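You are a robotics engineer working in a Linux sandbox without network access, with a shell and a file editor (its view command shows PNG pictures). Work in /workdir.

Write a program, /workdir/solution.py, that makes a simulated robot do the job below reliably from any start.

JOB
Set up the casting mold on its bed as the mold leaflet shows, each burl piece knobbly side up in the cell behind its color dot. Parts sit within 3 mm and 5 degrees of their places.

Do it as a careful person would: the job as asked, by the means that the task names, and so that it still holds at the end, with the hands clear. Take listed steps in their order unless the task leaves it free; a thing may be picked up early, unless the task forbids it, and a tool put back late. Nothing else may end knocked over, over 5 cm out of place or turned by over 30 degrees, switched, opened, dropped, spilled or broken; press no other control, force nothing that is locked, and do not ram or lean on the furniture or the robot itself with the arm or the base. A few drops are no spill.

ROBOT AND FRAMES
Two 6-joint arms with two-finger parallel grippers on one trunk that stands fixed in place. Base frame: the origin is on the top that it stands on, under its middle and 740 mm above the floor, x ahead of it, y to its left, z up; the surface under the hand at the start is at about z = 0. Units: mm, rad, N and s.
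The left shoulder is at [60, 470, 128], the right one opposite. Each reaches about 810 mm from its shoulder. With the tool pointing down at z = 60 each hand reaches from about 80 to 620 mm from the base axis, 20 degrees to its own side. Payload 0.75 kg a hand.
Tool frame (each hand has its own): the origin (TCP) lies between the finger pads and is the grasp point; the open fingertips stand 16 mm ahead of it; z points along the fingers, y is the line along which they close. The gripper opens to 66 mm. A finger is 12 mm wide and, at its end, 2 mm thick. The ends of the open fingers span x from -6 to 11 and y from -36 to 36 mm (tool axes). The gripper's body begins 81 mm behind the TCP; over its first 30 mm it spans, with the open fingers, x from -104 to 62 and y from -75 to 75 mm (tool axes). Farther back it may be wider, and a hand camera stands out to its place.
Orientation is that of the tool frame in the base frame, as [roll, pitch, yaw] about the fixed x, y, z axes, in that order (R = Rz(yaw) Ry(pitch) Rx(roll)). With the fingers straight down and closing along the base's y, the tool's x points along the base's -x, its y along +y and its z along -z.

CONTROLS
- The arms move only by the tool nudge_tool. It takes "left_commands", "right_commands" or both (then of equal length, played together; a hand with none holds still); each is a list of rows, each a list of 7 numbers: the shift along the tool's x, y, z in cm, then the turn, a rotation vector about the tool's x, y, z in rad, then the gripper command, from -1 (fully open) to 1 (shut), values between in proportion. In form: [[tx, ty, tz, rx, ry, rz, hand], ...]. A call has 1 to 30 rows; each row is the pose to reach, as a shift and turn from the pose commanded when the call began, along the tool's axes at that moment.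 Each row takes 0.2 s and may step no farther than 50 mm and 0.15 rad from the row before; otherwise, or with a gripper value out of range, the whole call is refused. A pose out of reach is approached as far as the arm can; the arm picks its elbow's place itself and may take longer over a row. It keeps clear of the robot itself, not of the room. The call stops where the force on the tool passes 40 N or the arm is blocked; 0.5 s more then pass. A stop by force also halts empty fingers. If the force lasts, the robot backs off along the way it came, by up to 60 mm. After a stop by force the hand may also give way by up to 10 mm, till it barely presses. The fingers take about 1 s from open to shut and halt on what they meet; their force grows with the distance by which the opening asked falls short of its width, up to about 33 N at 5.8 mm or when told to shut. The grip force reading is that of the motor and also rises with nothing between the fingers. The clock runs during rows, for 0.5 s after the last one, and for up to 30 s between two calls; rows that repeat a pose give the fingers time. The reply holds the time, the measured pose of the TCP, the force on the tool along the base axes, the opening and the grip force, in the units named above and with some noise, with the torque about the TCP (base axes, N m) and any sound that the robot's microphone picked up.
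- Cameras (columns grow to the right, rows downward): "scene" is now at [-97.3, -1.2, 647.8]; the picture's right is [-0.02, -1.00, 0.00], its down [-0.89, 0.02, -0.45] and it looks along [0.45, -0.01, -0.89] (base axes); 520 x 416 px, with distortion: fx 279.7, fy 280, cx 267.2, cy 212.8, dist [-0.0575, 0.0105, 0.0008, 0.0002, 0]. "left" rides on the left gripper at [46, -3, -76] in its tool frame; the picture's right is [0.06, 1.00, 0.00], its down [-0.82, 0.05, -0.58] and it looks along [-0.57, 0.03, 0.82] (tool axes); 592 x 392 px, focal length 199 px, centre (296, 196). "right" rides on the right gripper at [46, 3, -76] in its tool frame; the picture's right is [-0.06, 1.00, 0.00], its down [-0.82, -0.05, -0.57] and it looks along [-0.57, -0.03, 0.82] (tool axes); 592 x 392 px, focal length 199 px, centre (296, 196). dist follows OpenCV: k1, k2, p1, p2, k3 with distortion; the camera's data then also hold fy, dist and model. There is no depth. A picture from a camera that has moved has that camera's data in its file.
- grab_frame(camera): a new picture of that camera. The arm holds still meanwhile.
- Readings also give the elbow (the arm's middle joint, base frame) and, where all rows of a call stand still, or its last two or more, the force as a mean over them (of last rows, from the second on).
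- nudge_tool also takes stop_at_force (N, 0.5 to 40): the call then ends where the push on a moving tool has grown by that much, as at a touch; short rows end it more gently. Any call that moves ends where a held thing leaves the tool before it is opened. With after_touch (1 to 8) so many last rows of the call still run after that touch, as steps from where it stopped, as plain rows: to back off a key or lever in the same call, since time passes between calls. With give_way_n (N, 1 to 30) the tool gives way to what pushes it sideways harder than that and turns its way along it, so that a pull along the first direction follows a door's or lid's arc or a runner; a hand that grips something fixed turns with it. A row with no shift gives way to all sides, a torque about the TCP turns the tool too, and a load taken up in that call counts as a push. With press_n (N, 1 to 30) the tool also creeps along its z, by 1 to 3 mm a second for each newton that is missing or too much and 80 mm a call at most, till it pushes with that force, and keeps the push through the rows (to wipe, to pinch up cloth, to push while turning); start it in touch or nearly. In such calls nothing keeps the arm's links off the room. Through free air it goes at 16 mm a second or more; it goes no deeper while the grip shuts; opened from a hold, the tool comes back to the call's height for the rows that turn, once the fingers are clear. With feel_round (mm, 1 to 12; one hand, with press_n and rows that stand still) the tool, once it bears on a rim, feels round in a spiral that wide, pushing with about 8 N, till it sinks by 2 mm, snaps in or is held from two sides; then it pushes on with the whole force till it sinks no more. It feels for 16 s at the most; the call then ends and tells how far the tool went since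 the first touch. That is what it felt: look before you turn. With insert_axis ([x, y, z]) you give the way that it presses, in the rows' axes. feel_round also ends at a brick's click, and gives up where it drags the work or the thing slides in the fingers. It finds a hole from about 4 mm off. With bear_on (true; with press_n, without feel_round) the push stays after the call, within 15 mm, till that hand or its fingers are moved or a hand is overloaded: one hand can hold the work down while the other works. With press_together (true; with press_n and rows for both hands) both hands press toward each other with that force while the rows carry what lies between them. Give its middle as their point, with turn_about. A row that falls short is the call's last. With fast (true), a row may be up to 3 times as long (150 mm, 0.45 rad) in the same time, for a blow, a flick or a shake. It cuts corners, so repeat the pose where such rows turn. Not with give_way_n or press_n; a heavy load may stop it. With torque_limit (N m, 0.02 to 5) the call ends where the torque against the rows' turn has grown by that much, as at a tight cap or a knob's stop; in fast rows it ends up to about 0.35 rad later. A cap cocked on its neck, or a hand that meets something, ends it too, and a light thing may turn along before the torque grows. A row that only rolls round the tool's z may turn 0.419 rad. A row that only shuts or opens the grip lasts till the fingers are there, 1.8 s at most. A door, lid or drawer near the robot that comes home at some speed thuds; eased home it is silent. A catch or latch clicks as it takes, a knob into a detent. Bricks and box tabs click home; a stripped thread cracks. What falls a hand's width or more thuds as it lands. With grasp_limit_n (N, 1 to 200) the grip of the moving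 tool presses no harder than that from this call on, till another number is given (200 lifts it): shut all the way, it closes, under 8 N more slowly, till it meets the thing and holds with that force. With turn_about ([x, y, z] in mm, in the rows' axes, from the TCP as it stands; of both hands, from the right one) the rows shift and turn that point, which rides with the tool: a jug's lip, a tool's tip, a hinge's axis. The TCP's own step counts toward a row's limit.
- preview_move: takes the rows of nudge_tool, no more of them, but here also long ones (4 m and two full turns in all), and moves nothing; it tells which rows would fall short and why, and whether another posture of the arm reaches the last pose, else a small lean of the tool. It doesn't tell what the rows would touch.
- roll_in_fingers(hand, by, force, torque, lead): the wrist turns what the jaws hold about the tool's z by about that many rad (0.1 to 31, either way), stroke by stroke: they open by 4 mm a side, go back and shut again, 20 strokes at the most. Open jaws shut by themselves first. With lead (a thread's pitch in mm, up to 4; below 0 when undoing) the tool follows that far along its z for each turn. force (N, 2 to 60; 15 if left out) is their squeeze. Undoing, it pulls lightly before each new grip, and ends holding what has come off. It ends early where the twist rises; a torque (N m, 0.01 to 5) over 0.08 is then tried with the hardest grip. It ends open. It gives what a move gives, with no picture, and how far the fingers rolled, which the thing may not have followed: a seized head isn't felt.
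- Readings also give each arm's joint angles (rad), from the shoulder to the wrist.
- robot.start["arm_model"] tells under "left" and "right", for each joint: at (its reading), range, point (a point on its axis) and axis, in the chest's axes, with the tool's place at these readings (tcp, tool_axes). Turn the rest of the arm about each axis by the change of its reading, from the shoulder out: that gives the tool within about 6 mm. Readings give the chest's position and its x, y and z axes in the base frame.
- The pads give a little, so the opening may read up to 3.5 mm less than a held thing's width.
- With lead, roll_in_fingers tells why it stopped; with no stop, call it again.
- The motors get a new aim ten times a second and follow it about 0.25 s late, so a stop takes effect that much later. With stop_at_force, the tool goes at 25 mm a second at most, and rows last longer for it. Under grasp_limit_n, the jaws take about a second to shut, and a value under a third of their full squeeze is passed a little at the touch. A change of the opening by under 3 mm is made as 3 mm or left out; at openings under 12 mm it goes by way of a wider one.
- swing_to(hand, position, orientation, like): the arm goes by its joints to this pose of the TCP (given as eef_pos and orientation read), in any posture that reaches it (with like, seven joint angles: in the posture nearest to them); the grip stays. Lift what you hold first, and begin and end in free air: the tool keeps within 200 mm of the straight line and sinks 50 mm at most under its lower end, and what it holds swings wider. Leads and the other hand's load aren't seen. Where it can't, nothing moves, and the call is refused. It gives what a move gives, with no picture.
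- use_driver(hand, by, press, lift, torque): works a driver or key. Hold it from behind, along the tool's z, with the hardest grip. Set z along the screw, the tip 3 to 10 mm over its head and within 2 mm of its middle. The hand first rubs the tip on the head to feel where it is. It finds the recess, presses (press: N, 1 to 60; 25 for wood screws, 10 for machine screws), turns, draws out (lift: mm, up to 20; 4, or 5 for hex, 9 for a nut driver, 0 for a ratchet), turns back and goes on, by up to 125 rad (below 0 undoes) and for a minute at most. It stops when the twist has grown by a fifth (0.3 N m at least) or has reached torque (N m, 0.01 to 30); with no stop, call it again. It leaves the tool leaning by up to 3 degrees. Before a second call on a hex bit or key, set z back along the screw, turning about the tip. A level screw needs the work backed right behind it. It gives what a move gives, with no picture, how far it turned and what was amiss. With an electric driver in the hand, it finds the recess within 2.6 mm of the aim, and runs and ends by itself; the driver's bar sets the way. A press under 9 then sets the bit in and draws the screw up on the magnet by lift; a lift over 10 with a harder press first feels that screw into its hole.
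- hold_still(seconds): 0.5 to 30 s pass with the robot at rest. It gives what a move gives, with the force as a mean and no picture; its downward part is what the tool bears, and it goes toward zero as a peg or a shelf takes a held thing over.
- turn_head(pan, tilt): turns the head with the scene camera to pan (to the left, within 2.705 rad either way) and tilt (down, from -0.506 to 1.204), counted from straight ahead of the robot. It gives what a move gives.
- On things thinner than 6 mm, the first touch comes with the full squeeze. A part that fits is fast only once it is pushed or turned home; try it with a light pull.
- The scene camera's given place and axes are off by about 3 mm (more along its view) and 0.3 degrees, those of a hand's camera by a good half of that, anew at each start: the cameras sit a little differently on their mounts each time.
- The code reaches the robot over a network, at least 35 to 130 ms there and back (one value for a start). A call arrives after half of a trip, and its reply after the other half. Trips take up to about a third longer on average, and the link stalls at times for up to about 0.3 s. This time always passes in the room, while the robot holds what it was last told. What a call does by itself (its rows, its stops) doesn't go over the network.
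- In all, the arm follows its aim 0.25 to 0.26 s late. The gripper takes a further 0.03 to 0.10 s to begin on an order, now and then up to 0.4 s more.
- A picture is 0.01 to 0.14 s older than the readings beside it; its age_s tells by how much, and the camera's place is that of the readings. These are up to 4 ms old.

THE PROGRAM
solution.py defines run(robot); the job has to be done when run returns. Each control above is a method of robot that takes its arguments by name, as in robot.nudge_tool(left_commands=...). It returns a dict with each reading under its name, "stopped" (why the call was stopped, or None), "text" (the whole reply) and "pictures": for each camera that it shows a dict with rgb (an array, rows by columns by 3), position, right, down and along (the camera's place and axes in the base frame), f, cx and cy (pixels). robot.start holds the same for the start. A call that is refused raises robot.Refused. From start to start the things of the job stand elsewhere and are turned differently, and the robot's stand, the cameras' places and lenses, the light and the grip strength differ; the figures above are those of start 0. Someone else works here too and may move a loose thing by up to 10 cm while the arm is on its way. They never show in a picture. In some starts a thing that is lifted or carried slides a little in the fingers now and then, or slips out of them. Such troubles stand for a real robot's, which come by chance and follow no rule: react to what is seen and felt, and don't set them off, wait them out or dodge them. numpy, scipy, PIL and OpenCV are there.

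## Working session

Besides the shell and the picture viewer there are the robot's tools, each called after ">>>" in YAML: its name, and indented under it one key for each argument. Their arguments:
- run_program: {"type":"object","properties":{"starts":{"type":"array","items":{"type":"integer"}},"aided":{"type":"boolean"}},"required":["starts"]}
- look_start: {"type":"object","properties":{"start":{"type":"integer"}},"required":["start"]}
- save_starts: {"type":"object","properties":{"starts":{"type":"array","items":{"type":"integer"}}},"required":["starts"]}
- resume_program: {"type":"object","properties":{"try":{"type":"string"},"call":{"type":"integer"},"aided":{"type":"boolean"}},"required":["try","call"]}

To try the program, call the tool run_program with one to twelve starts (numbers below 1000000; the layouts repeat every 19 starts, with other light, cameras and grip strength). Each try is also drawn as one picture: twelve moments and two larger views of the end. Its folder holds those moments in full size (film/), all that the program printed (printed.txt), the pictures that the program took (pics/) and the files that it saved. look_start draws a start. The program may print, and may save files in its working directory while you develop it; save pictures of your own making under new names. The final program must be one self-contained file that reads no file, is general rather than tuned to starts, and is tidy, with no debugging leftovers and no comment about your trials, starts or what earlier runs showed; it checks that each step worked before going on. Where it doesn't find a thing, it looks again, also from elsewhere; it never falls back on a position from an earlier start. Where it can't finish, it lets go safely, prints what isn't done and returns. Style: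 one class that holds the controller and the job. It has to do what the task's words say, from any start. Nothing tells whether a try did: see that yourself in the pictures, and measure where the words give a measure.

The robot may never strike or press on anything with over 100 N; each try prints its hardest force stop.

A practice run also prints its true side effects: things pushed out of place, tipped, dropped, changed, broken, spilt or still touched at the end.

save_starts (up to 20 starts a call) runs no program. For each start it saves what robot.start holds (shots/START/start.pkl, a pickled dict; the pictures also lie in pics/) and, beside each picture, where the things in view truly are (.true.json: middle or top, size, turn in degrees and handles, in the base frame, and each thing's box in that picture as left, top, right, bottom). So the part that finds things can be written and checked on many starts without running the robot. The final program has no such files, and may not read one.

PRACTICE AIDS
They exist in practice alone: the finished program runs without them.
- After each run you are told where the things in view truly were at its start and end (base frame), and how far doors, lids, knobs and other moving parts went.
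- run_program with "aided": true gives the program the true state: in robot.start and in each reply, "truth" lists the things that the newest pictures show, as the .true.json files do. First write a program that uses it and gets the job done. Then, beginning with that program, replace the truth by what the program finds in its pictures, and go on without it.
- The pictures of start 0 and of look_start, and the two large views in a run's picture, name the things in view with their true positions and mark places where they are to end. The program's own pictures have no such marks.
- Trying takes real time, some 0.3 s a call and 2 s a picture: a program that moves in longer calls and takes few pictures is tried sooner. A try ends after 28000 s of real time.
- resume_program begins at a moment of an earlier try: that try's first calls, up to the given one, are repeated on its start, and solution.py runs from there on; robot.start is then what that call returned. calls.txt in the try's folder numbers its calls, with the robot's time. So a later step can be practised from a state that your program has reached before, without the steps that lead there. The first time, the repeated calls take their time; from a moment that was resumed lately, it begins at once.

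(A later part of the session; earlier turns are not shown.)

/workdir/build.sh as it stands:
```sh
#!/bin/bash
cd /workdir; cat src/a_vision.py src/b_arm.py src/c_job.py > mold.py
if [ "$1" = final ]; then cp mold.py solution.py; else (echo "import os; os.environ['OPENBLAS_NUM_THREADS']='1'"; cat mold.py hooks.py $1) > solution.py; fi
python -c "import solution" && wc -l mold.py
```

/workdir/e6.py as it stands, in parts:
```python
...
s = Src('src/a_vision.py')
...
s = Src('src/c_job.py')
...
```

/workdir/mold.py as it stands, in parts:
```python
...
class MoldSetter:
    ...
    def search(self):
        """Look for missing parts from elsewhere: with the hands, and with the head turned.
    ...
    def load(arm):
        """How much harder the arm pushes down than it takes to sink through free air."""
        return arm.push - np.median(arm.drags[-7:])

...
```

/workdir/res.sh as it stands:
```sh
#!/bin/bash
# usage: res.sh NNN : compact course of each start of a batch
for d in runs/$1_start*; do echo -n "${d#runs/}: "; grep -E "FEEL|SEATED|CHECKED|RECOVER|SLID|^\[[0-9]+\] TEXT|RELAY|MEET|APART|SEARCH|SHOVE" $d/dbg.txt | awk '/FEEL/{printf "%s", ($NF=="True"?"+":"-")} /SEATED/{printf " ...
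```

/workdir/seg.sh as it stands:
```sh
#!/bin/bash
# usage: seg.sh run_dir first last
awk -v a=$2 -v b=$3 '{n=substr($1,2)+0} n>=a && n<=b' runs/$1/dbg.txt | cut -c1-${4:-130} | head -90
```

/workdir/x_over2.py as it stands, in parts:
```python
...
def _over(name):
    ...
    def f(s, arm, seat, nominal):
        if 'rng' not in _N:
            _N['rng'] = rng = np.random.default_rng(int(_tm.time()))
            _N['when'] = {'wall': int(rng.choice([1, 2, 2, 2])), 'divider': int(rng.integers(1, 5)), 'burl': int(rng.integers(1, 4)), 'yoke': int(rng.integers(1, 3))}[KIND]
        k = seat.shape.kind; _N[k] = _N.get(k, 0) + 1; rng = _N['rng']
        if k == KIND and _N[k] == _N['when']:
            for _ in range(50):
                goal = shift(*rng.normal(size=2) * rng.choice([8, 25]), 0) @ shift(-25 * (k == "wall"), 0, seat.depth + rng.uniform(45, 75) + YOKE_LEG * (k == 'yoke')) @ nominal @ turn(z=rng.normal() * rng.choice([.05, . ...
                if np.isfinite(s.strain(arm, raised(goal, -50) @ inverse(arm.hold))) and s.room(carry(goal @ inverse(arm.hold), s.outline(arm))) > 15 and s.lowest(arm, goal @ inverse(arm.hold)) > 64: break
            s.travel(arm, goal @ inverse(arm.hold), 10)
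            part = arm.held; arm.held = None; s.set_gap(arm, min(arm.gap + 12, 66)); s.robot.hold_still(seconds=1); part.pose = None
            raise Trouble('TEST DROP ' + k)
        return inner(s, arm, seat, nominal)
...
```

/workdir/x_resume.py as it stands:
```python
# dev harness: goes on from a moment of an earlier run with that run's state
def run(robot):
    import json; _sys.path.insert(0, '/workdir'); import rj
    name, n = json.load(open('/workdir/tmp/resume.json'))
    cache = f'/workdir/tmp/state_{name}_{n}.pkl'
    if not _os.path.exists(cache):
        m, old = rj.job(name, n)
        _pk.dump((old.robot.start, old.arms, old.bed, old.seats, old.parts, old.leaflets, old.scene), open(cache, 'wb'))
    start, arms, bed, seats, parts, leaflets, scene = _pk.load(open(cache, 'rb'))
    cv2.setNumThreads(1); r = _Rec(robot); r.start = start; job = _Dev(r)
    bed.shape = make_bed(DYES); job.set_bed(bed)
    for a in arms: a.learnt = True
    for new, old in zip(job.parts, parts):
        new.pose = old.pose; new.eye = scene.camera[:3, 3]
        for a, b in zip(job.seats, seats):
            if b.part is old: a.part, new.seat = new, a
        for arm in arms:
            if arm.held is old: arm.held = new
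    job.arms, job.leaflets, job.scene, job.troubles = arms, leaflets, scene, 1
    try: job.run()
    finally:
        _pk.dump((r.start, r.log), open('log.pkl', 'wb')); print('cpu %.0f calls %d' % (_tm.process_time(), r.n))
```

>>> run_program:
  starts: [0,5,8,9,14]
  aided: true

```text
start 0: the program ran to its end; ended at 451 s after 273 calls; force stops 0; side effects: none; picture: runs/038_start0/film.png
truly, at the start (base frame, mm): slotted side wall middle [106.0, 113.0, 23.0], turned -127.0 degrees; red clamp yoke middle [501.0, 302.0, 20.0], turned 134.0 degrees; slotted side wall middle [214.0, 269.0, 23.0], turned -102.0 degrees; red clamp yoke middle [349.0, 245.0, 20.0], turned -125.0 degrees; white mold divider middle [179.0, -144.0, 25.0], turned -61.0 degrees; white mold divider middle [200.0, -183.0, 25.0], turned -61.0 degrees; white mold divider middle [221.0, -222.0, 25.0], turned -61.0 degrees; white mold divider middle [242.0, -260.0, 25.0], turned -61.0 degrees; blue burl piece middle [429.0, -136.0, 17.0], turned -101.0 degrees; orange burl piece middle [423.0, -270.0, 17.0], turned -146.0 degrees; purple burl piece middle [417.0, 51.0, 17.0], turned -141.0 degrees; divider holder middle [211.0, -202.0, 8.0], turned -61.0 degrees; mold leaflet middle [593.0, -26.0, 133.0], turned -90.0 degrees
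truly, at the end (base frame, mm): slotted side wall middle [269.0, 50.0, 31.0], turned -90.0 degrees; red clamp yoke middle [501.0, 302.0, 20.0], turned 134.0 degrees; slotted side wall middle [351.0, 50.0, 31.0], turned 90.0 degrees; red clamp yoke middle [349.0, 245.0, 20.0], turned -125.0 degrees; white mold divider middle [179.0, -144.0, 25.0], turned -61.0 degrees; white mold divider middle [200.0, -183.0, 25.0], turned -61.0 degrees; white mold divider middle [221.0, -222.0, 25.0], turned -61.0 degrees; white mold divider middle [242.0, -260.0, 25.0], turned -61.0 degrees; blue burl piece middle [429.0, -136.0, 17.0], turned -101.0 degrees; orange burl piece middle [423.0, -270.0, 17.0], turned -146.0 degrees; purple burl piece middle [417.0, 51.0, 17.0], turned -141.0 degrees; white oil strainer middle [303.0, 540.0, 21.0], turned -90.0 degrees; small steel washer middle [245.0, 605.0, 21.0], turned -90.0 degrees; red exhaust valve middle [303.0, 585.0, 17.0], turned -90.0 degrees; short green vane middle [303.0, 630.0, 20.0], turned 0.0 degrees; pump parts board middle [275.0, 645.0, 12.0], turned -90.0 degrees
Trouble: TEST DROP wall
Not done: divider 1, divider 2, divider 3, divider 4, blue burl piece, orange burl piece, purple burl piece, left yoke, right yoke
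cpu 19 calls 273

start 5: the program ran to its end; ended at 443 s after 269 calls; force stops 0; side effects: none; picture: runs/038_start5/film.png
truly, at the start (base frame, mm): slotted side wall middle [221.0, 323.0, 23.0], turned -88.0 degrees; red clamp yoke middle [312.0, 347.0, 20.0], turned 136.0 degrees; slotted side wall middle [157.0, 208.0, 23.0], turned 90.0 degrees; red clamp yoke middle [283.0, 174.0, 20.0], turned 103.0 degrees; white mold divider middle [145.0, -170.0, 25.0], turned -111.0 degrees; white mold divider middle [130.0, -211.0, 25.0], turned -111.0 degrees; white mold divider middle [114.0, -252.0, 25.0], turned -111.0 degrees; white mold divider middle [98.0, -293.0, 25.0], turned -111.0 degrees; blue burl piece middle [300.0, -275.0, 17.0], turned -68.0 degrees; orange burl piece middle [220.0, -328.0, 17.0], turned 159.0 degrees; purple burl piece middle [278.0, -178.0, 17.0], turned -73.0 degrees; mold leaflet middle [532.0, 5.0, 133.0], turned -81.0 degrees; divider holder middle [122.0, -231.0, 8.0], turned -111.0 degrees
truly, at the end (base frame, mm): slotted side wall middle [301.0, -1.0, 31.0], turned 90.0 degrees; red clamp yoke middle [312.0, 347.0, 20.0], turned 136.0 degrees; slotted side wall middle [219.0, -1.0, 31.0], turned -90.0 degrees; red clamp yoke middle [283.0, 174.0, 20.0], turned 103.0 degrees; white mold divider middle [145.0, -170.0, 25.0], turned -111.0 degrees; white mold divider middle [130.0, -211.0, 25.0], turned -111.0 degrees; white mold divider middle [114.0, -252.0, 25.0], turned -111.0 degrees; white mold divider middle [98.0, -293.0, 25.0], turned -111.0 degrees; blue burl piece middle [300.0, -275.0, 17.0], turned -68.0 degrees; orange burl piece middle [220.0, -328.0, 17.0], turned 159.0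 degrees; purple burl piece middle [278.0, -178.0, 17.0], turned -73.0 degrees; white oil strainer middle [253.0, 490.0, 21.0], turned -90.0 degrees; red exhaust valve middle [253.0, 535.0, 17.0], turned -90.0 degrees; small steel washer middle [195.0, 555.0, 21.0], turned -90.0 degrees; short green vane middle [253.0, 580.0, 20.0], turned 0.0 degrees; pump parts board middle [225.0, 595.0, 12.0], turned -90.0 degrees
Trouble: TEST DROP wall
Not done: divider 1, divider 2, divider 3, divider 4, blue burl piece, orange burl piece, purple burl piece, left yoke, right yoke
cpu 22 calls 269

start 8: the program ran to its end; ended at 471 s after 279 calls; force stops 0; side effects: none; picture: runs/038_start8/film.png
truly, at the start (base frame, mm): slotted side wall middle [184.0, 54.0, 23.0], turned 77.0 degrees; red clamp yoke middle [491.0, 306.0, 20.0], turned 163.0 degrees; slotted side wall middle [201.0, 290.0, 23.0], turned -88.0 degrees; red clamp yoke middle [378.0, 263.0, 20.0], turned 92.0 degrees; white mold divider middle [191.0, -227.0, 25.0], turned -101.0 degrees; white mold divider middle [183.0, -270.0, 25.0], turned -101.0 degrees; white mold divider middle [174.0, -313.0, 25.0], turned -101.0 degrees; white mold divider middle [166.0, -356.0, 25.0], turned -101.0 degrees; blue burl piece middle [297.0, -304.0, 17.0], turned -53.0 degrees; orange burl piece middle [319.0, -374.0, 17.0], turned -71.0 degrees; purple burl piece middle [388.0, -226.0, 17.0], turned -71.0 degrees; divider holder middle [178.0, -291.0, 8.0], turned -101.0 degrees; mold leaflet middle [571.0, -50.0, 133.0], turned -89.0 degrees
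truly, at the end (base frame, mm): slotted side wall middle [351.0, -51.0, 31.0], turned 90.0 degrees; red clamp yoke middle [491.0, 306.0, 20.0], turned 163.0 degrees; slotted side wall middle [269.0, -50.0, 31.0], turned -90.0 degrees; red clamp yoke middle [378.0, 263.0, 20.0], turned 92.0 degrees; white mold divider middle [191.0, -227.0, 25.0], turned -101.0 degrees; white mold divider middle [183.0, -270.0, 25.0], turned -101.0 degrees; white mold divider middle [174.0, -313.0, 25.0], turned -101.0 degrees; white mold divider middle [166.0, -356.0, 25.0], turned -101.0 degrees; blue burl piece middle [297.0, -304.0, 17.0], turned -53.0 degrees; orange burl piece middle [319.0, -374.0, 17.0], turned -71.0 degrees; purple burl piece middle [388.0, -226.0, 17.0], turned -71.0 degrees; small steel washer middle [245.0, 505.0, 21.0], turned -90.0 degrees; small steel washer middle [245.0, 565.0, 21.0], turned -90.0 degrees; red exhaust valve middle [303.0, 485.0, 17.0], turned -90.0 degrees; short green vane middle [303.0, 530.0, 20.0], turned 0.0 degrees; white oil strainer middle [303.0, 440.0, 21.0], turned -90.0 degrees
Trouble: TEST DROP wall
Not done: divider 1, divider 2, divider 3, divider 4, blue burl piece, orange burl piece, purple burl piece, left yoke, right yoke
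cpu 21 calls 279

start 9: the program ran to its end; ended at 425 s after 257 calls; force stops 0; side effects: none; picture: runs/038_start9/film.png
truly, at the start (base frame, mm): slotted side wall middle [132.0, 93.0, 23.0], turned 6.0 degrees; red clamp yoke middle [450.0, 175.0, 20.0], turned -168.0 degrees; slotted side wall middle [328.0, 287.0, 23.0], turned -134.0 degrees; red clamp yoke middle [438.0, -10.0, 20.0], turned 32.0 degrees; white mold divider middle [153.0, -60.0, 25.0], turned -66.0 degrees; white mold divider middle [171.0, -100.0, 25.0], turned -66.0 degrees; white mold divider middle [189.0, -140.0, 25.0], turned -66.0 degrees; white mold divider middle [207.0, -180.0, 25.0], turned -66.0 degrees; blue burl piece middle [316.0, -139.0, 17.0], turned -89.0 degrees; orange burl piece middle [504.0, -229.0, 17.0], turned 141.0 degrees; purple burl piece middle [429.0, -109.0, 17.0], turned 76.0 degrees; divider holder middle [180.0, -120.0, 8.0], turned -66.0 degrees; mold leaflet middle [599.0, 79.0, 133.0], turned -88.0 degrees
truly, at the end (base frame, mm): slotted side wall middle [269.0, 50.0, 31.0], turned -90.0 degrees; red clamp yoke middle [450.0, 175.0, 20.0], turned -168.0 degrees; slotted side wall middle [351.0, 50.0, 31.0], turned 90.0 degrees; red clamp yoke middle [438.0, -10.0, 20.0], turned 32.0 degrees; white mold divider middle [153.0, -60.0, 25.0], turned -66.0 degrees; white mold divider middle [171.0, -100.0, 25.0], turned -66.0 degrees; white mold divider middle [189.0, -140.0, 25.0], turned -66.0 degrees; white mold divider middle [207.0, -180.0, 25.0], turned -66.0 degrees; blue burl piece middle [316.0, -139.0, 17.0], turned -89.0 degrees; orange burl piece middle [504.0, -229.0, 17.0], turned 141.0 degrees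; purple burl piece middle [429.0, -109.0, 17.0], turned 76.0 degrees; white oil strainer middle [303.0, 540.0, 21.0], turned -90.0 degrees; small steel washer middle [245.0, 605.0, 21.0], turned -90.0 degrees; red exhaust valve middle [303.0, 585.0, 17.0], turned -90.0 degrees; short green vane middle [303.0, 630.0, 20.0], turned 0.0 degrees; small steel washer middle [245.0, 665.0, 21.0], turned -90.0 degrees
Trouble: TEST DROP wall
Not done: divider 1, divider 2, divider 3, divider 4, blue burl piece, orange burl piece, purple burl piece, left yoke, right yoke
cpu 22 calls 257

start 14: the program ran to its end; ended at 490 s after 291 calls; force stops 0; side effects: none; picture: runs/038_start14/film.png
truly, at the start (base frame, mm): slotted side wall middle [110.0, 30.0, 23.0], turned 104.0 degrees; red clamp yoke middle [261.0, 238.0, 20.0], turned -74.0 degrees; slotted side wall middle [420.0, 277.0, 23.0], turned -14.0 degrees; red clamp yoke middle [57.0, 201.0, 20.0], turned 2.0 degrees; white mold divider middle [183.0, -236.0, 25.0], turned -73.0 degrees; white mold divider middle [197.0, -278.0, 25.0], turned -73.0 degrees; white mold divider middle [210.0, -320.0, 25.0], turned -73.0 degrees; white mold divider middle [223.0, -362.0, 25.0], turned -73.0 degrees; blue burl piece middle [327.0, -248.0, 17.0], turned 92.0 degrees; orange burl piece middle [309.0, -348.0, 17.0], turned -54.0 degrees; purple burl piece middle [304.0, -192.0, 17.0], turned 94.0 degrees; mold leaflet middle [508.0, -133.0, 133.0], turned -80.0 degrees; divider holder middle [203.0, -299.0, 8.0], turned -73.0 degrees
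truly, at the end (base frame, mm): slotted side wall middle [301.0, -50.0, 31.0], turned 90.0 degrees; red clamp yoke middle [261.0, 238.0, 20.0], turned -74.0 degrees; slotted side wall middle [219.0, -50.0, 31.0], turned -90.0 degrees; red clamp yoke middle [57.0, 201.0, 20.0], turned 2.0 degrees; white mold divider middle [183.0, -236.0, 25.0], turned -73.0 degrees; white mold divider middle [197.0, -278.0, 25.0], turned -73.0 degrees; white mold divider middle [210.0, -320.0, 25.0], turned -73.0 degrees; white mold divider middle [223.0, -362.0, 25.0], turned -73.0 degrees; blue burl piece middle [327.0, -248.0, 17.0], turned 92.0 degrees; orange burl piece middle [309.0, -348.0, 17.0], turned -54.0 degrees; purple burl piece middle [304.0, -192.0, 17.0], turned 94.0 degrees; red exhaust valve middle [253.0, 485.0, 17.0], turned -90.0 degrees; short green vane middle [253.0, 530.0, 20.0], turned 0.0 degrees; small steel washer middle [195.0, 505.0, 21.0], turned -90.0 degrees; white oil strainer middle [253.0, 440.0, 21.0], turned -90.0 degrees; short green vane middle [253.0, 570.0, 20.0], turned 0.0 degrees
Trouble: TEST DROP wall
Not done: divider 1, divider 2, divider 3, divider 4, blue burl piece, orange burl piece, purple burl piece, left yoke, right yoke
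cpu 25 calls 291
```

```bash
cd /workdir && ./res.sh 038; cp -r src keep/src_038; sed -i "s/^KIND = .*/KIND = 'divider'/; s/rng.choice(\[-1, 1\]) \* rng.uniform(.25, .5)/rng.normal() * .1/; s/seat.depth + rng.uniform(45, 75)/seat.depth + rng.uniform(20, 50)/" x_over2.py; ./build.sh x_over2.py
```

```text
038_start0: +nw R[133] meet down +fw 
038_start14: +nw R[133] down ~+fw 
038_start5: R[60] +fw meet down +nw 
038_start8: +fw R[156] meet down +nw 
038_start9: +nw R[126] down +fw 
1822 mold.py
```

>>> run_program:
  starts: [4,15,16,17]
  aided: true

```text
start 4: the program ran to its end; ended at 1554 s after 959 calls; force stops 0; side effects: none; picture: runs/039_start4/film.png
truly, at the start (base frame, mm): slotted side wall middle [258.0, 218.0, 23.0], turned -79.0 degrees; red clamp yoke middle [487.0, 367.0, 20.0], turned -46.0 degrees; slotted side wall middle [139.0, 72.0, 23.0], turned -109.0 degrees; red clamp yoke middle [384.0, 81.0, 20.0], turned 159.0 degrees; white mold divider middle [102.0, -56.0, 25.0], turned -87.0 degrees; white mold divider middle [105.0, -100.0, 25.0], turned -87.0 degrees; white mold divider middle [107.0, -144.0, 25.0], turned -87.0 degrees; white mold divider middle [110.0, -188.0, 25.0], turned -87.0 degrees; blue burl piece middle [402.0, -266.0, 17.0], turned -88.0 degrees; orange burl piece middle [210.0, -369.0, 17.0], turned 146.0 degrees; purple burl piece middle [360.0, -114.0, 17.0], turned 143.0 degrees; mold leaflet middle [523.0, 65.0, 133.0], turned -90.0 degrees; divider holder middle [106.0, -122.0, 8.0], turned -87.0 degrees
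truly, at the end (base frame, mm): slotted side wall middle [219.0, 0.0, 31.0], turned -90.0 degrees; red clamp yoke middle [487.0, 367.0, 20.0], turned -46.0 degrees; slotted side wall middle [301.0, 0.0, 31.0], turned 90.0 degrees; red clamp yoke middle [384.0, 81.0, 20.0], turned 159.0 degrees; white mold divider middle [261.0, -19.0, 34.0], turned 90.0 degrees; white mold divider middle [259.0, -57.0, 34.0], turned 90.0 degrees; white mold divider middle [260.0, 19.0, 34.0], turned -90.0 degrees; white mold divider middle [260.0, 57.0, 34.0], turned 90.0 degrees; blue burl piece middle [402.0, -266.0, 17.0], turned -88.0 degrees; orange burl piece middle [210.0, -369.0, 17.0], turned 146.0 degrees; purple burl piece middle [360.0, -114.0, 17.0], turned 143.0 degrees; white oil strainer middle [253.0, 490.0, 21.0], turned -90.0 degrees; red exhaust valve middle [253.0, 535.0, 17.0], turned -90.0 degrees; small steel washer middle [195.0, 555.0, 21.0], turned -90.0 degrees; short green vane middle [253.0, 580.0, 20.0], turned 0.0 degrees; pump parts board middle [225.0, 595.0, 12.0], turned -90.0 degrees
Trouble: TEST DROP divider
Trouble: the fingers missed the divider
Trouble: out of place: near wall, far wall
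Trouble: the fingers missed the wall
Not done: blue burl piece, orange burl piece, purple burl piece, left yoke, right yoke
cpu 80 calls 959

start 15: the program ran to its end; ended at 1020 s after 614 calls; force stops 0; side effects: none; picture: runs/039_start15/film.png
truly, at the start (base frame, mm): slotted side wall middle [258.0, 325.0, 23.0], turned 23.0 degrees; red clamp yoke middle [513.0, 320.0, 20.0], turned -105.0 degrees; slotted side wall middle [169.0, 32.0, 23.0], turned 119.0 degrees; red clamp yoke middle [410.0, 153.0, 20.0], turned 39.0 degrees; white mold divider middle [206.0, -104.0, 25.0], turned -96.0 degrees; white mold divider middle [202.0, -148.0, 25.0], turned -96.0 degrees; white mold divider middle [197.0, -192.0, 25.0], turned -96.0 degrees; white mold divider middle [193.0, -235.0, 25.0], turned -96.0 degrees; blue burl piece middle [301.0, -228.0, 17.0], turned -60.0 degrees; orange burl piece middle [286.0, -327.0, 17.0], turned -62.0 degrees; purple burl piece middle [414.0, -110.0, 17.0], turned -131.0 degrees; mold leaflet middle [584.0, -59.0, 133.0], turned -84.0 degrees; divider holder middle [199.0, -170.0, 8.0], turned -96.0 degrees
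truly, at the end (base frame, mm): slotted side wall middle [351.0, 51.0, 31.0], turned 90.0 degrees; red clamp yoke middle [513.0, 320.0, 20.0], turned -105.0 degrees; slotted side wall middle [269.0, 50.0, 31.0], turned -90.0 degrees; red clamp yoke middle [410.0, 153.0, 20.0], turned 39.0 degrees; white mold divider middle [310.0, 31.0, 34.0], turned -90.0 degrees; white mold divider middle [310.0, 70.0, 34.0], turned 90.0 degrees; white mold divider middle [310.0, 107.0, 34.0], turned -90.0 degrees; white mold divider middle [310.0, -7.0, 34.0], turned 90.0 degrees; blue burl piece middle [301.0, -228.0, 17.0], turned -60.0 degrees; orange burl piece middle [286.0, -327.0, 17.0], turned -62.0 degrees; purple burl piece middle [414.0, -110.0, 17.0], turned -131.0 degrees; white oil strainer middle [303.0, 540.0, 21.0], turned -90.0 degrees; red exhaust valve middle [303.0, 585.0, 17.0], turned -90.0 degrees; short green vane middle [303.0, 630.0, 20.0], turned 0.0 degrees; pump parts board middle [275.0, 645.0, 12.0], turned -90.0 degrees; small steel washer middle [245.0, 665.0, 21.0], turned -90.0 degrees
Trouble: TEST DROP divider
Trouble: out of place: near wall, far wall
Not done: blue burl piece, orange burl piece, purple burl piece, left yoke, right yoke
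cpu 41 calls 614

start 16: the program ran to its end; ended at 957 s after 576 calls; force stops 0; side effects: none; picture: runs/039_start16/film.png
truly, at the start (base frame, mm): slotted side wall middle [294.0, 270.0, 23.0], turned -109.0 degrees; red clamp yoke middle [515.0, 323.0, 20.0], turned -50.0 degrees; slotted side wall middle [133.0, 171.0, 23.0], turned -93.0 degrees; red clamp yoke middle [389.0, 263.0, 20.0], turned 137.0 degrees; white mold divider middle [260.0, -137.0, 25.0], turned -109.0 degrees; white mold divider middle [246.0, -178.0, 25.0], turned -109.0 degrees; white mold divider middle [231.0, -220.0, 25.0], turned -109.0 degrees; white mold divider middle [217.0, -261.0, 25.0], turned -109.0 degrees; blue burl piece middle [350.0, -190.0, 17.0], turned -83.0 degrees; orange burl piece middle [350.0, -281.0, 17.0], turned -63.0 degrees; purple burl piece middle [347.0, -109.0, 17.0], turned -95.0 degrees; divider holder middle [238.0, -199.0, 8.0], turned -109.0 degrees; mold leaflet middle [580.0, 24.0, 133.0], turned -93.0 degrees
truly, at the end (base frame, mm): slotted side wall middle [269.0, 50.0, 31.0], turned -90.0 degrees; red clamp yoke middle [515.0, 323.0, 20.0], turned -50.0 degrees; slotted side wall middle [351.0, 50.0, 31.0], turned 90.0 degrees; red clamp yoke middle [389.0, 263.0, 20.0], turned 137.0 degrees; white mold divider middle [311.0, 106.0, 34.0], turned -90.0 degrees; white mold divider middle [310.0, -7.0, 34.0], turned -90.0 degrees; white mold divider middle [311.0, 69.0, 34.0], turned -90.0 degrees; white mold divider middle [310.0, 31.0, 34.0], turned 90.0 degrees; blue burl piece middle [350.0, -190.0, 17.0], turned -83.0 degrees; orange burl piece middle [350.0, -281.0, 17.0], turned -63.0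 degrees; purple burl piece middle [347.0, -109.0, 17.0], turned -95.0 degrees; white oil strainer middle [303.0, 540.0, 21.0], turned -90.0 degrees; red exhaust valve middle [303.0, 585.0, 17.0], turned -90.0 degrees; short green vane middle [303.0, 630.0, 20.0], turned 0.0 degrees; pump parts board middle [275.0, 645.0, 12.0], turned -90.0 degrees; short green vane middle [303.0, 670.0, 20.0], turned 0.0 degrees
Trouble: TEST DROP divider
Not done: blue burl piece, orange burl piece, purple burl piece, left yoke, right yoke
cpu 26 calls 576

start 17: the program ran to its end; ended at 963 s after 584 calls; force stops 0; side effects: none; picture: runs/039_start17/film.png
truly, at the start (base frame, mm): slotted side wall middle [288.0, 138.0, 23.0], turned 2.0 degrees; red clamp yoke middle [363.0, 232.0, 20.0], turned 29.0 degrees; slotted side wall middle [162.0, 22.0, 23.0], turned 38.0 degrees; red clamp yoke middle [423.0, 55.0, 20.0], turned 176.0 degrees; white mold divider middle [281.0, -289.0, 25.0], turned -110.0 degrees; white mold divider middle [266.0, -330.0, 25.0], turned -110.0 degrees; white mold divider middle [251.0, -371.0, 25.0], turned -110.0 degrees; white mold divider middle [236.0, -413.0, 25.0], turned -110.0 degrees; blue burl piece middle [417.0, -321.0, 17.0], turned 83.0 degrees; orange burl piece middle [470.0, -371.0, 17.0], turned -94.0 degrees; purple burl piece middle [449.0, -216.0, 17.0], turned -124.0 degrees; divider holder middle [259.0, -351.0, 8.0], turned -110.0 degrees; mold leaflet middle [600.0, -93.0, 133.0], turned -89.0 degrees; white oil strainer middle [303.0, 390.0, 21.0], turned -90.0 degrees
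truly, at the end (base frame, mm): slotted side wall middle [351.0, -100.0, 31.0], turned 90.0 degrees; red clamp yoke middle [363.0, 232.0, 20.0], turned 29.0 degrees; slotted side wall middle [269.0, -100.0, 31.0], turned -90.0 degrees; red clamp yoke middle [423.0, 55.0, 20.0], turned 176.0 degrees; white mold divider middle [310.0, -81.0, 34.0], turned -90.0 degrees; white mold divider middle [309.0, -157.0, 34.0], turned 90.0 degrees; white mold divider middle [310.0, -119.0, 34.0], turned 90.0 degrees; white mold divider middle [310.0, -43.0, 34.0], turned 90.0 degrees; blue burl piece middle [417.0, -321.0, 17.0], turned 83.0 degrees; orange burl piece middle [470.0, -371.0, 17.0], turned -94.0 degrees; purple burl piece middle [449.0, -216.0, 17.0], turned -124.0 degrees; pump parts board middle [275.0, 495.0, 12.0], turned -90.0 degrees; tall brown vane middle [303.0, 560.0, 25.0], turned 0.0 degrees; red exhaust valve middle [303.0, 435.0, 17.0], turned -90.0 degrees; white oil strainer middle [303.0, 390.0, 21.0], turned -90.0 degrees; divider holder middle [258.0, -351.0, 8.0], turned -110.0 degrees
Trouble: TEST DROP divider
Not done: blue burl piece, orange burl piece, purple burl piece, left yoke, right yoke
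cpu 28 calls 584
```

```bash
cd /workdir; ./res.sh 039 | cut -c1-300; sed -i "s/^KIND = .*/KIND = 'burl'/" x_over2.py; cat tmp/resume.json; cat x_resume.py x_over2.py > tmp/h.py; ./build.sh tmp/h.py
```

```text
039_start15: +nw +fw +d4 +d3 R[354] ????????R[375] down ~nw fw +d1 +d2 
039_start16: +nw +fw R[199] ~~+d4 +d3 +d2 meet down +d1 
039_start17: +nw +fw +d2 R[275] meet down +d4 +d3 +d1 
039_start4: +nw +fw +d4 R[279] apart down R[365] ????????R[387] nw! nw! R[425] fw! fw! down nw meet down ~+fw +d1 +d2 +d4 +d3 
["024_start22", 542]
1822 mold.py
```

>>> resume_program:
  try: "024_start22"
  call: 542
  aided: true

```text
start 22: the program ran to its end; ended at 3474 s after 1510 calls; force stops 0; side effects: none; picture: runs/040_start22/film.png
truly, at the start (base frame, mm): slotted side wall middle [443.0, 374.0, 23.0], turned -177.0 degrees; red clamp yoke middle [451.0, 270.0, 20.0], turned 128.0 degrees; slotted side wall middle [284.0, 268.0, 23.0], turned -72.0 degrees; red clamp yoke middle [394.0, 182.0, 20.0], turned 102.0 degrees; white mold divider middle [241.0, -157.0, 25.0], turned -86.0 degrees; white mold divider middle [245.0, -201.0, 25.0], turned -86.0 degrees; white mold divider middle [248.0, -245.0, 25.0], turned -86.0 degrees; white mold divider middle [251.0, -289.0, 25.0], turned -86.0 degrees; blue burl piece middle [337.0, -175.0, 17.0], turned 144.0 degrees; orange burl piece middle [459.0, -294.0, 17.0], turned 150.0 degrees; purple burl piece middle [417.0, -52.0, 17.0], turned -26.0 degrees; divider holder middle [246.0, -223.0, 8.0], turned -86.0 degrees; mold leaflet middle [580.0, -8.0, 133.0], turned -93.0 degrees
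truly, at the end (base frame, mm): slotted side wall middle [269.0, 50.0, 31.0], turned -90.0 degrees; red clamp yoke middle [451.0, 270.0, 20.0], turned 128.0 degrees; slotted side wall middle [351.0, 51.0, 31.0], turned 90.0 degrees; red clamp yoke middle [394.0, 182.0, 20.0], turned 102.0 degrees; white mold divider middle [310.0, 69.0, 34.0], turned -89.0 degrees; white mold divider middle [310.0, -7.0, 34.0], turned 91.0 degrees; white mold divider middle [310.0, 107.0, 34.0], turned -90.0 degrees; white mold divider middle [310.0, 31.0, 34.0], turned 91.0 degrees; blue burl piece middle [309.0, 88.0, 31.0], turned -92.0 degrees; orange burl piece middle [310.0, 51.0, 31.0], turned 92.0 degrees; purple burl piece middle [312.0, 14.0, 31.0], turned -88.0 degrees; white oil strainer middle [303.0, 540.0, 21.0], turned -90.0 degrees; small steel washer middle [245.0, 605.0, 21.0], turned -90.0 degrees; red exhaust valve middle [303.0, 585.0, 17.0], turned -90.0 degrees; short green vane middle [303.0, 630.0, 20.0], turned 0.0 degrees; pump parts board middle [275.0, 645.0, 12.0], turned -90.0 degrees
Trouble: TEST DROP burl
Trouble: the fingers missed the burl
Trouble: the burl is not as it was seen
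Not done: left yoke, right yoke
cpu 94 calls 1510
```

>>> resume_program:
  try: "024_start22"
  call: 542
  aided: true

```text
start 22: the program ran to its end; ended at 1495 s after 336 calls; force stops 0; side effects: none; picture: runs/041_start22/film.png
truly, at the start (base frame, mm): slotted side wall middle [443.0, 374.0, 23.0], turned -177.0 degrees; red clamp yoke middle [451.0, 270.0, 20.0], turned 128.0 degrees; slotted side wall middle [284.0, 268.0, 23.0], turned -72.0 degrees; red clamp yoke middle [394.0, 182.0, 20.0], turned 102.0 degrees; white mold divider middle [241.0, -157.0, 25.0], turned -86.0 degrees; white mold divider middle [245.0, -201.0, 25.0], turned -86.0 degrees; white mold divider middle [248.0, -245.0, 25.0], turned -86.0 degrees; white mold divider middle [251.0, -289.0, 25.0], turned -86.0 degrees; blue burl piece middle [337.0, -175.0, 17.0], turned 144.0 degrees; orange burl piece middle [459.0, -294.0, 17.0], turned 150.0 degrees; purple burl piece middle [417.0, -52.0, 17.0], turned -26.0 degrees; divider holder middle [246.0, -223.0, 8.0], turned -86.0 degrees; mold leaflet middle [580.0, -8.0, 133.0], turned -93.0 degrees
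truly, at the end (base frame, mm): slotted side wall middle [269.0, 50.0, 31.0], turned -90.0 degrees; red clamp yoke middle [451.0, 270.0, 20.0], turned 128.0 degrees; slotted side wall middle [351.0, 50.0, 31.0], turned 90.0 degrees; red clamp yoke middle [394.0, 182.0, 20.0], turned 102.0 degrees; white mold divider middle [310.0, 31.0, 34.0], turned 90.0 degrees; white mold divider middle [310.0, -7.0, 34.0], turned 90.0 degrees; white mold divider middle [310.0, 107.0, 34.0], turned 90.0 degrees; white mold divider middle [310.0, 69.0, 34.0], turned 90.0 degrees; blue burl piece middle [309.0, 89.0, 31.0], turned -92.0 degrees; orange burl piece middle [310.0, 51.0, 31.0], turned 90.0 degrees; purple burl piece middle [311.0, 12.0, 31.0], turned 90.0 degrees; white oil strainer middle [303.0, 540.0, 21.0], turned -90.0 degrees; small steel washer middle [245.0, 605.0, 21.0], turned -90.0 degrees; red exhaust valve middle [303.0, 585.0, 17.0], turned -90.0 degrees; short green vane middle [303.0, 630.0, 20.0], turned 0.0 degrees; pump parts board middle [275.0, 645.0, 12.0], turned -90.0 degrees
Trouble: TEST DROP burl
Not done: left yoke, right yoke
cpu 21 calls 336
```

>>> resume_program:
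  try: "024_start22"
  call: 542
  aided: true

```text
start 22: the program ran to its end; ended at 1549 s after 369 calls; force stops 0; side effects: none; picture: runs/042_start22/film.png
truly, at the start (base frame, mm): slotted side wall middle [443.0, 374.0, 23.0], turned -177.0 degrees; red clamp yoke middle [451.0, 270.0, 20.0], turned 128.0 degrees; slotted side wall middle [284.0, 268.0, 23.0], turned -72.0 degrees; red clamp yoke middle [394.0, 182.0, 20.0], turned 102.0 degrees; white mold divider middle [241.0, -157.0, 25.0], turned -86.0 degrees; white mold divider middle [245.0, -201.0, 25.0], turned -86.0 degrees; white mold divider middle [248.0, -245.0, 25.0], turned -86.0 degrees; white mold divider middle [251.0, -289.0, 25.0], turned -86.0 degrees; blue burl piece middle [337.0, -175.0, 17.0], turned 144.0 degrees; orange burl piece middle [459.0, -294.0, 17.0], turned 150.0 degrees; purple burl piece middle [417.0, -52.0, 17.0], turned -26.0 degrees; divider holder middle [246.0, -223.0, 8.0], turned -86.0 degrees; mold leaflet middle [580.0, -8.0, 133.0], turned -93.0 degrees
truly, at the end (base frame, mm): slotted side wall middle [269.0, 50.0, 31.0], turned -90.0 degrees; red clamp yoke middle [451.0, 270.0, 20.0], turned 128.0 degrees; slotted side wall middle [351.0, 50.0, 31.0], turned 90.0 degrees; red clamp yoke middle [394.0, 182.0, 20.0], turned 102.0 degrees; white mold divider middle [310.0, 31.0, 34.0], turned 90.0 degrees; white mold divider middle [310.0, -8.0, 34.0], turned 90.0 degrees; white mold divider middle [310.0, 107.0, 34.0], turned 90.0 degrees; white mold divider middle [310.0, 69.0, 34.0], turned 90.0 degrees; blue burl piece middle [310.0, 89.0, 31.0], turned 93.0 degrees; orange burl piece middle [308.0, 51.0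, 31.0], turned 90.0 degrees; purple burl piece middle [310.0, 11.0, 31.0], turned -91.0 degrees; white oil strainer middle [303.0, 540.0, 21.0], turned -90.0 degrees; small steel washer middle [245.0, 605.0, 21.0], turned -90.0 degrees; red exhaust valve middle [303.0, 585.0, 17.0], turned -90.0 degrees; short green vane middle [303.0, 630.0, 20.0], turned 0.0 degrees; pump parts board middle [275.0, 645.0, 12.0], turned -90.0 degrees
Trouble: TEST DROP burl
Not done: left yoke, right yoke
cpu 28 calls 369
```

```bash
cd /workdir; for r in 040 041 042; do ./res.sh $r | cut -c1-400; done; cat fin.py | head -40; cat burls.py | head -30
```

```text
040_start22: down bb ob R[197] ?R[232] ?R[252] ?apart down down apart down apart down apart down apart down apart down apart down apart down +nw +fw +d2 +d1 +d3 +d4 bb ob meet down pb 
041_start22: down R[62] ?meet down bb ob pb 
042_start22: down bb ob R[206] ???down ~down pb 
"""fin.py RUN... : last true places of the parts against their nominal places (aided runs only)"""
import pickle,glob,sys,numpy as np
for pat in sys.argv[1:]:
  for f in sorted(glob.glob(f'runs/{pat}*/log.pkl')):
    st,log=pickle.load(open(f,'rb')); T={}
    for n,k,r in log:
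        for t in r.get('truth') or []:
            if 'burl' in t['name']: T[t['name']]=t
    out=[]
    for n,y in (('blue',38),('orange',0),('purple',-38)):
        t=T[n+' burl piece']; c=np.array(t['centre'])
        out.append('(%d %d %d)'%((c[0]-10+25)%50-25,(c[1]-y+25)%50-25,(t['yaw']+180)%180-90))
    print(f[5:16],*out)
"""burls.py RUN... : error at release (part frame: length, cross, z, yaw), wall pushes, and measured landing"""
import sys,glob,re,numpy as np
rows=[]
for pat in sys.argv[1:]:
  for f in sorted(glob.glob(f'runs/{pat}*/dbg.txt')):
    L=open(f).read().split('\n'); rel=None
    for i,l in enumerate(L):
        if 'WALLS' in l:
            c=[x for x in L[i-4:i] if 'creep' in x][-1]; rel=[float(x) for x in c.split('->')[1].split()[:6]]; w=re.findall(r'\[\s*(-?[\d.]+)\s+-?[\d.]+\s*\]',l)
        if 'SEATED' in l and 'burl' in l and rel:
            e=[float(x) for x in l[l.rfind('[')+1:l.rfind(']')].split()]
            print(f[5:16],l.split()[3][0],'rel %5.1f %5.1f z%5.1f yaw%5.1f'%(rel[0],rel[1],rel[2],rel[5]),'| land %5.1f %5.1f yaw%5.1f'%(e[0],e[1],e[5]),'| walls',*w); rows.append(rel+e); rel=None
r=np.array(rows); print('rms release',r[:,[0,1]].std(0),'land',np.sqrt((r[:,[6,7]]**2).mean(0)),'corr',np.corrcoef(r[:,0],r[:,6])[0,1],np.corrcoef(r[:,1],r[:,7])[0,1])
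```

```bash
cd /workdir && ls tmp/cases_* | tr '\n' ' '; python - <<'E'
import pickle
st,log=pickle.load(open('runs/040_start22/log.pkl','rb'))
T={}
for n,k,r in log:
    for t in r.get('truth') or []:
        if 'burl' in t['name']: T[t['name']]=t
print(T['purple burl piece'])
for r in ('040','041','042'):
    st,log=pickle.load(open(f'runs/{r}_start22/log.pkl','rb')); T={}
    for n,k,q in log:
        for t in q.get('truth') or []:
            if 'burl' in t['name']: T[t['name']]=t
    print(r,[(t.get('tilt'),t.get('up')) for t in T.values()])
E
python fin.py 020 023 025 027 028 029_start10 2>&1 | tail -20; ./seg.sh 040_start22 1440 1510 2>/dev/null | tail -32 | cut -c1-130
```

```text
tmp/cases_010_start1.pkl tmp/cases_010_start4.pkl tmp/cases_012_start4.pkl tmp/cases_013_start4.pkl tmp/cases_014_start4.pkl tmp/cases_015_start4.pkl tmp/cases_017_start1.pkl tmp/cases_017_start4.pkl tmp/cases_017_start5.pkl tmp/cases_017_start7.pkl tmp/cases_018_start10.pkl tmp/cases_018_start11.pkl tmp/cases_018_start8.pkl tmp/cases_018_start9.pkl tmp/cases_020_start0.pkl tmp/cases_020_start12.pkl tmp/cases_020_start13.pkl tmp/cases_020_start14.pkl tmp/cases_020_start15.pkl tmp/cases_020_start16.pkl tmp/cases_023_start17.pkl tmp/cases_023_start18.pkl tmp/cases_023_start2.pkl tmp/cases_023_start3.pkl tmp/cases_024_start19.pkl tmp/cases_024_start22.pkl tmp/cases_024_start25.pkl tmp/cases_024_start28.pkl tmp/cases_024_start33.pkl tmp/cases_025_start16.pkl tmp/cases_025_start9.pkl {'name': 'purple burl piece', 'centre': [312.0, 14.0, 31.0], 'size': [25.0, 58.0, 33.0], 'yaw': -88.0, 'tilt': 0, 'foot_top_z': [14.0, 47.0]}
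040 [(0, None), (0, None), (0, None)]
041 [(0, None), (0, None), (0, None)]
042 [(0, None), (0, None), (0, None)]
020_start0/ (0 -1 2) (-1 -2 0) (-1 0 0)
020_start12 (-1 1 0) (-1 2 0) (-2 2 0)
020_start13 (1 0 2) (2 -2 -2) (2 0 0)
020_start14 (0 0 -1) (-1 1 -1) (-1 -1 -1)
020_start15 (-1 0 -2) (-1 1 0) (1 -1 0)
020_start16 (-1 1 0) (1 -1 0) (1 2 1)
023_start17 (-2 1 0) (-1 2 0) (-2 0 0)
023_start18 (0 0 1) (0 1 -2) (-1 0 2)
023_start2/ (0 -1 0) (-1 -2 0) (1 0 0)
023_start3/ (-24 -13 54) (-1 6 60) (7 -14 64)
025_start16 (1 -1 -2) (0 -1 -1) (0 0 0)
025_start32 (-22 -14 62) (19 -5 69) (-14 -14 -7)
025_start5/ (-10 -13 22) (10 22 69) (18 10 17)
025_start9/ (-1 1 0) (-1 -1 -1) (-2 -1 0)
027_start32 (0 -1 0) (0 1 0) (2 -1 0)
028_start5/ (-1 -1 1) (-1 0 1) (0 -1 0)
029_start10 (-14 11 17) (16 16 25) (10 5 -46)
[1473 3416s]     creep 0.0 -0.2 -2.0 0.0 0.0 0.0 -> 0.3 0.2 20.4 -0.2 0.3 -0.0 load 1.2
[1474 3417s]     creep 0.0 0.0 -2.0 0.0 0.0 0.0 -> 0.4 0.2 18.7 -0.2 0.4 0.0 load 0.7
[1475 3419s]     creep 0.2 0.0 -2.0 0.0 0.0 0.0 -> 0.1 0.0 16.8 -0.1 0.4 0.1 load 0.2
[1476 3421s]     creep 0.0 0.0 -2.0 0.0 0.0 0.0 -> -0.1 -0.2 15.7 -0.2 0.4 0.1 load -0.3
[1477 3422s]     creep 0.0 0.0 -2.0 0.0 0.0 0.0 -> -0.3 -0.4 13.6 -0.2 0.4 0.0 load 0.6
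[1478 3424s]     creep -0.2 -0.3 -2.0 0.0 0.0 0.0 -> 0.1 0.1 10.8 -0.2 0.4 0.2 load 0.8
[1479 3426s]     creep 0.0 0.0 -2.0 0.0 0.0 0.0 -> 0.0 -0.0 9.7 -0.2 0.4 0.0 load -0.5
[1480 3427s]     creep 0.0 0.0 -2.0 0.0 0.0 0.0 -> 0.1 0.5 7.2 -0.2 0.4 0.1 load 0.7
[1484 3431s]   cal right True 460/663 [-0.09  0.08 -0.21  0.08 -0.01  0.02]
[1484 3431s]   held burl ['45/55', '46/55'] change [-1.2 -0.4 -0.2] truth-est [-0.5  1.3  0. ] tilt 0 (1)
[1484 3431s]    descend (0.5,) {'stride': 1.5}
[1485 3433s]     creep -0.4 -0.9 -1.5 0.0 0.3 0.0 -> -1.0 -1.5 9.8 -0.5 0.6 0.1 load -5.1
[1486 3435s]     creep -0.7 -1.1 -1.5 -0.4 0.4 0.0 -> -0.6 -1.2 10.5 -0.6 0.6 0.5 load -5.9
[1487 3436s]     creep -0.4 -0.8 -1.5 -0.4 0.4 -0.3 -> 0.1 -0.6 11.1 -0.6 0.2 0.3 load -4.8
[1488 3438s]     creep 0.0 -0.4 -1.5 -0.4 0.0 -0.2 -> 0.1 0.5 13.4 -0.2 -0.0 -0.1 load -5.2
[1489 3440s]     creep 0.0 0.4 -1.5 0.0 0.0 0.0 -> 0.1 0.2 13.6 -0.3 -0.0 -0.1 load -3.6
[1490 3442s]     creep 0.0 0.0 -1.5 0.0 0.0 0.0 -> -0.3 -0.2 13.7 -0.4 0.1 -0.1 load -3.2
[1491 3443s]     creep -0.2 0.0 -1.5 0.0 0.0 0.0 -> -1.2 -1.6 14.0 -0.6 0.3 -0.3 load -1.5
[1492 3445s]     creep -0.8 -1.1 -1.5 -0.4 0.0 0.2 -> -0.9 0.1 13.4 -0.3 0.2 -0.1 load -3.2
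[1493 3446s]     creep -0.6 0.0 -1.5 0.0 0.0 0.0 -> -0.9 0.1 13.2 -0.3 0.2 0.1 load -1.5
[1494 3448s]     creep -0.6 0.0 -1.5 0.0 0.0 0.0 -> -1.2 -0.7 11.8 -0.5 0.4 -0.1 load -1.2
[1495 3450s]     creep -0.8 -0.5 -1.5 -0.4 0.0 0.0 -> -0.3 -0.1 10.3 -0.3 0.5 0.0 load -2.9
[1496 3452s]     creep -0.2 0.0 -1.5 0.0 0.3 0.0 -> 0.1 -0.1 10.0 -0.2 0.5 0.0 load -0.5
[1497 3453s]     creep 0.0 0.0 -1.5 0.0 0.3 0.0 -> 2.1 0.7 6.2 0.1 -0.1 -0.1 load -1.6
[1498 3455s]     creep 1.5 0.5 -1.5 0.0 0.0 0.0 -> 2.0 0.2 4.7 0.3 -0.3 0.0 load -3.9
[1499 3456s]     creep 1.4 0.0 -1.5 0.0 0.0 0.0 -> 1.6 0.1 3.4 0.3 -0.3 0.1 load -2.1
[1500 3458s]     creep 1.1 0.0 -1.5 0.0 0.0 0.0 -> 0.2 0.3 2.9 0.2 -0.3 0.1 load 0.4
[1501 3460s]     creep 0.0 0.0 -1.5 0.0 0.0 0.0 -> -0.1 0.1 1.3 0.2 -0.3 0.1 load 0.1
[1502 3462s]     creep 0.0 0.0 -0.8 0.0 0.0 0.0 -> -0.2 -0.1 1.3 0.2 -0.3 0.1 load 1.0
[1503 3463s]     creep 0.0 0.0 -0.8 0.0 0.0 0.0 -> -0.9 -1.1 0.9 0.1 -0.2 0.1 load 2.1
[1509 3469s]   cal right True 715/848 [ 0.09  0.03  0.33  0.02 -0.    0.04]
[1509 3469s] SEATED purple burl piece True ['43/52', '48/52'] 0.94 [-0.74 -1.98  0.02  0.   -0.   -1.32]
```

```bash
cd /workdir; cat > t48.py <<'E'
import glob,re,numpy as np,sys
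np.set_printoptions(precision=2,suppress=True)
def vec(s): return [float(x) for x in s.replace('[',' ').replace(']',' ').split()]
R=[]
for f in sorted(glob.glob('runs/0[234]*/dbg.txt')):
    if int(f[5:8])<int(sys.argv[1]): continue
    L=open(f).read().split('\n')
    for i,l in enumerate(L):
        if 'SEATED' in l and 'burl' in l and 'True' in l:
            j=i
            while j>0 and 'plan ' not in L[j]: j-=1
            H=[x for x in L[j:i] if re.search('(held|SLID) burl',x) and 'truth-est' in x]
            C=[x for x in L[j:i] if 'creep' in x]
            if len(H)!=3: continue
            te=[vec(re.search(r'truth-est (\[.*?\])',x).group(1)) for x in H]
            ch=vec(re.search(r'change (\[.*?\])',H[2]).group(1))
            R.append(te[0]+te[1]+te[2]+ch+vec(C[-1].split('->')[1].split('load')[0])[:3]+vec(l[l.rfind('['):])[:2])
R=np.array(R); rms=lambda a:np.sqrt((a**2).mean(0))
print(len(R),'samples'); 
for k,n in enumerate(['truth-est 1','truth-est 2','truth-est 3 (after regrip)','change 3 (tool x,z,ry)','steering residual']): print(n,'rms',rms(R[:,3*k:3*k+3]),'mean',R[:,3*k:3*k+3].mean(0))
print('seen at the end rms',rms(R[:,15:17])); print('corr |change| with |err3|',np.corrcoef(np.abs(R[:,9]),np.abs(R[:,7]))[0,1], 'corr resid/seen',np.corrcoef(R[:,12],R[:,15])[0,1],np.corrcoef(R[:,13],R[:,16])[0,1])
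print(np.c_[R[:,4],R[:,7],R[:,9],R[:,12:14],R[:,15:17]].round(1)[:40].tolist())
E
python t48.py 23
```

```text
38 samples
truth-est 1 rms [2.51 3.39 1.6 ] mean [-1.23 -0.92  1.44]
truth-est 2 rms [2.51 3.27 1.8 ] mean [-1.31 -0.85  1.66]
truth-est 3 (after regrip) rms [2.51 3.61 0.98] mean [-1.26 -0.83  0.82]
change 3 (tool x,z,ry) rms [0.81 0.4  0.1 ] mean [-0.46 -0.27 -0.06]
steering residual rms [0.62 0.76 8.87] mean [-0.05  0.13  5.01]
seen at the end rms [1.03 1.28]
corr |change| with |err3| -0.029159587923784442 corr resid/seen 0.4725838060482711 0.19581480252983902
[[4.5, 5.4, 0.0, -0.8, 1.1, -0.8, 0.3], [5.4, 6.5, 0.5, 1.1, 1.3, 0.4, 0.2], [5.8, 6.3, 0.3, 0.9, -0.5, -1.2, -1.1], [0.4, 0.2, -0.7, -0.3, 0.2, 1.0, -1.2], [1.5, 1.2, -0.7, 0.9, -0.3, -0.2, -2.0], [1.1, 2.4, -0.5, 0.0, -0.3, -0.5, -0.3], [-2.1, -2.8, 0.5, -0.7, 1.0, -0.6, -0.2], [-1.6, -3.3, -0.3, -0.1, -0.5, 0.4, 0.0], [-2.4, -1.2, -0.4, -0.8, -1.3, 0.2, -1.3], [-3.5, -3.9, -0.2, 0.9, -1.0, 1.2, -0.4], [-2.8, -4.1, 0.1, -0.3, -0.2, 0.5, 1.3], [-2.9, -2.9, -1.4, 0.3, -0.2, 0.4, -0.2], [-0.2, -1.5, -0.8, -0.3, -0.0, -0.3, 0.5], [-0.0, -1.0, -0.2, 0.2, -0.3, 1.7, 1.2], [-6.4, -7.7, -0.4, 0.0, 0.5, 0.3, -1.6], [-7.4, -5.0, 0.1, -0.6, -0.5, -2.0, 1.7], [-6.8, -8.6, -0.0, 0.7, 1.4, 3.7, -2.1], [-6.7, -6.4, -0.8, -0.5, 0.4, -0.4, 0.0], [-5.8, -5.8, -3.4, 0.3, 1.2, -0.1, -1.8], [-6.6, -6.7, 0.3, 0.7, 0.2, -0.6, 0.3], [-0.9, -1.7, -0.3, 0.2, 1.2, 1.5, 2.0], [0.8, 0.3, -0.5, 0.1, -0.8, -0.7, -1.0], [1.9, 2.9, -0.1, -1.2, -0.8, -1.6, -1.2], [1.0, 2.4, -0.6, -0.7, 0.8, 0.3, -0.4], [-0.9, -3.0, 0.0, 0.4, -0.1, 0.9, -0.6], [-0.6, 0.4, -0.1, 0.3, 0.5, 0.2, -3.3], [0.6, 0.4, -1.1, -0.2, -0.5, 0.0, -1.0], [-0.4, -0.4, -0.3, 0.3, 0.3, -0.3, 0.2], [-0.2, -0.8, -0.6, 0.5, 0.3, -0.5, 0.0], [0.8, 0.8, -0.6, -0.3, -0.4, -0.8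, -0.9], [0.6, 0.2, -0.8, 0.6, 0.4, 0.1, -0.2], [-1.1, 1.3, -1.2, -0.9, -1.1, -0.7, -2.0], [1.3, 1.8, -0.1, -0.8, -0.0, -0.8, -0.5], [-0.4, 0.3, -0.6, 0.5, 2.1, 0.4, 1.7], [1.1, 0.9, -0.0, -0.6, 0.3, -1.7, 1.1], [0.4, 0.5, -0.6, -0.7, 0.5, -0.7, 0.8], [0.0, 1.2, -1.3, -1.2, 0.2, -1.2, 2.5], [0.1, -0.1, -0.7, 0.1, -0.1, 0.6, 1.4]]
```

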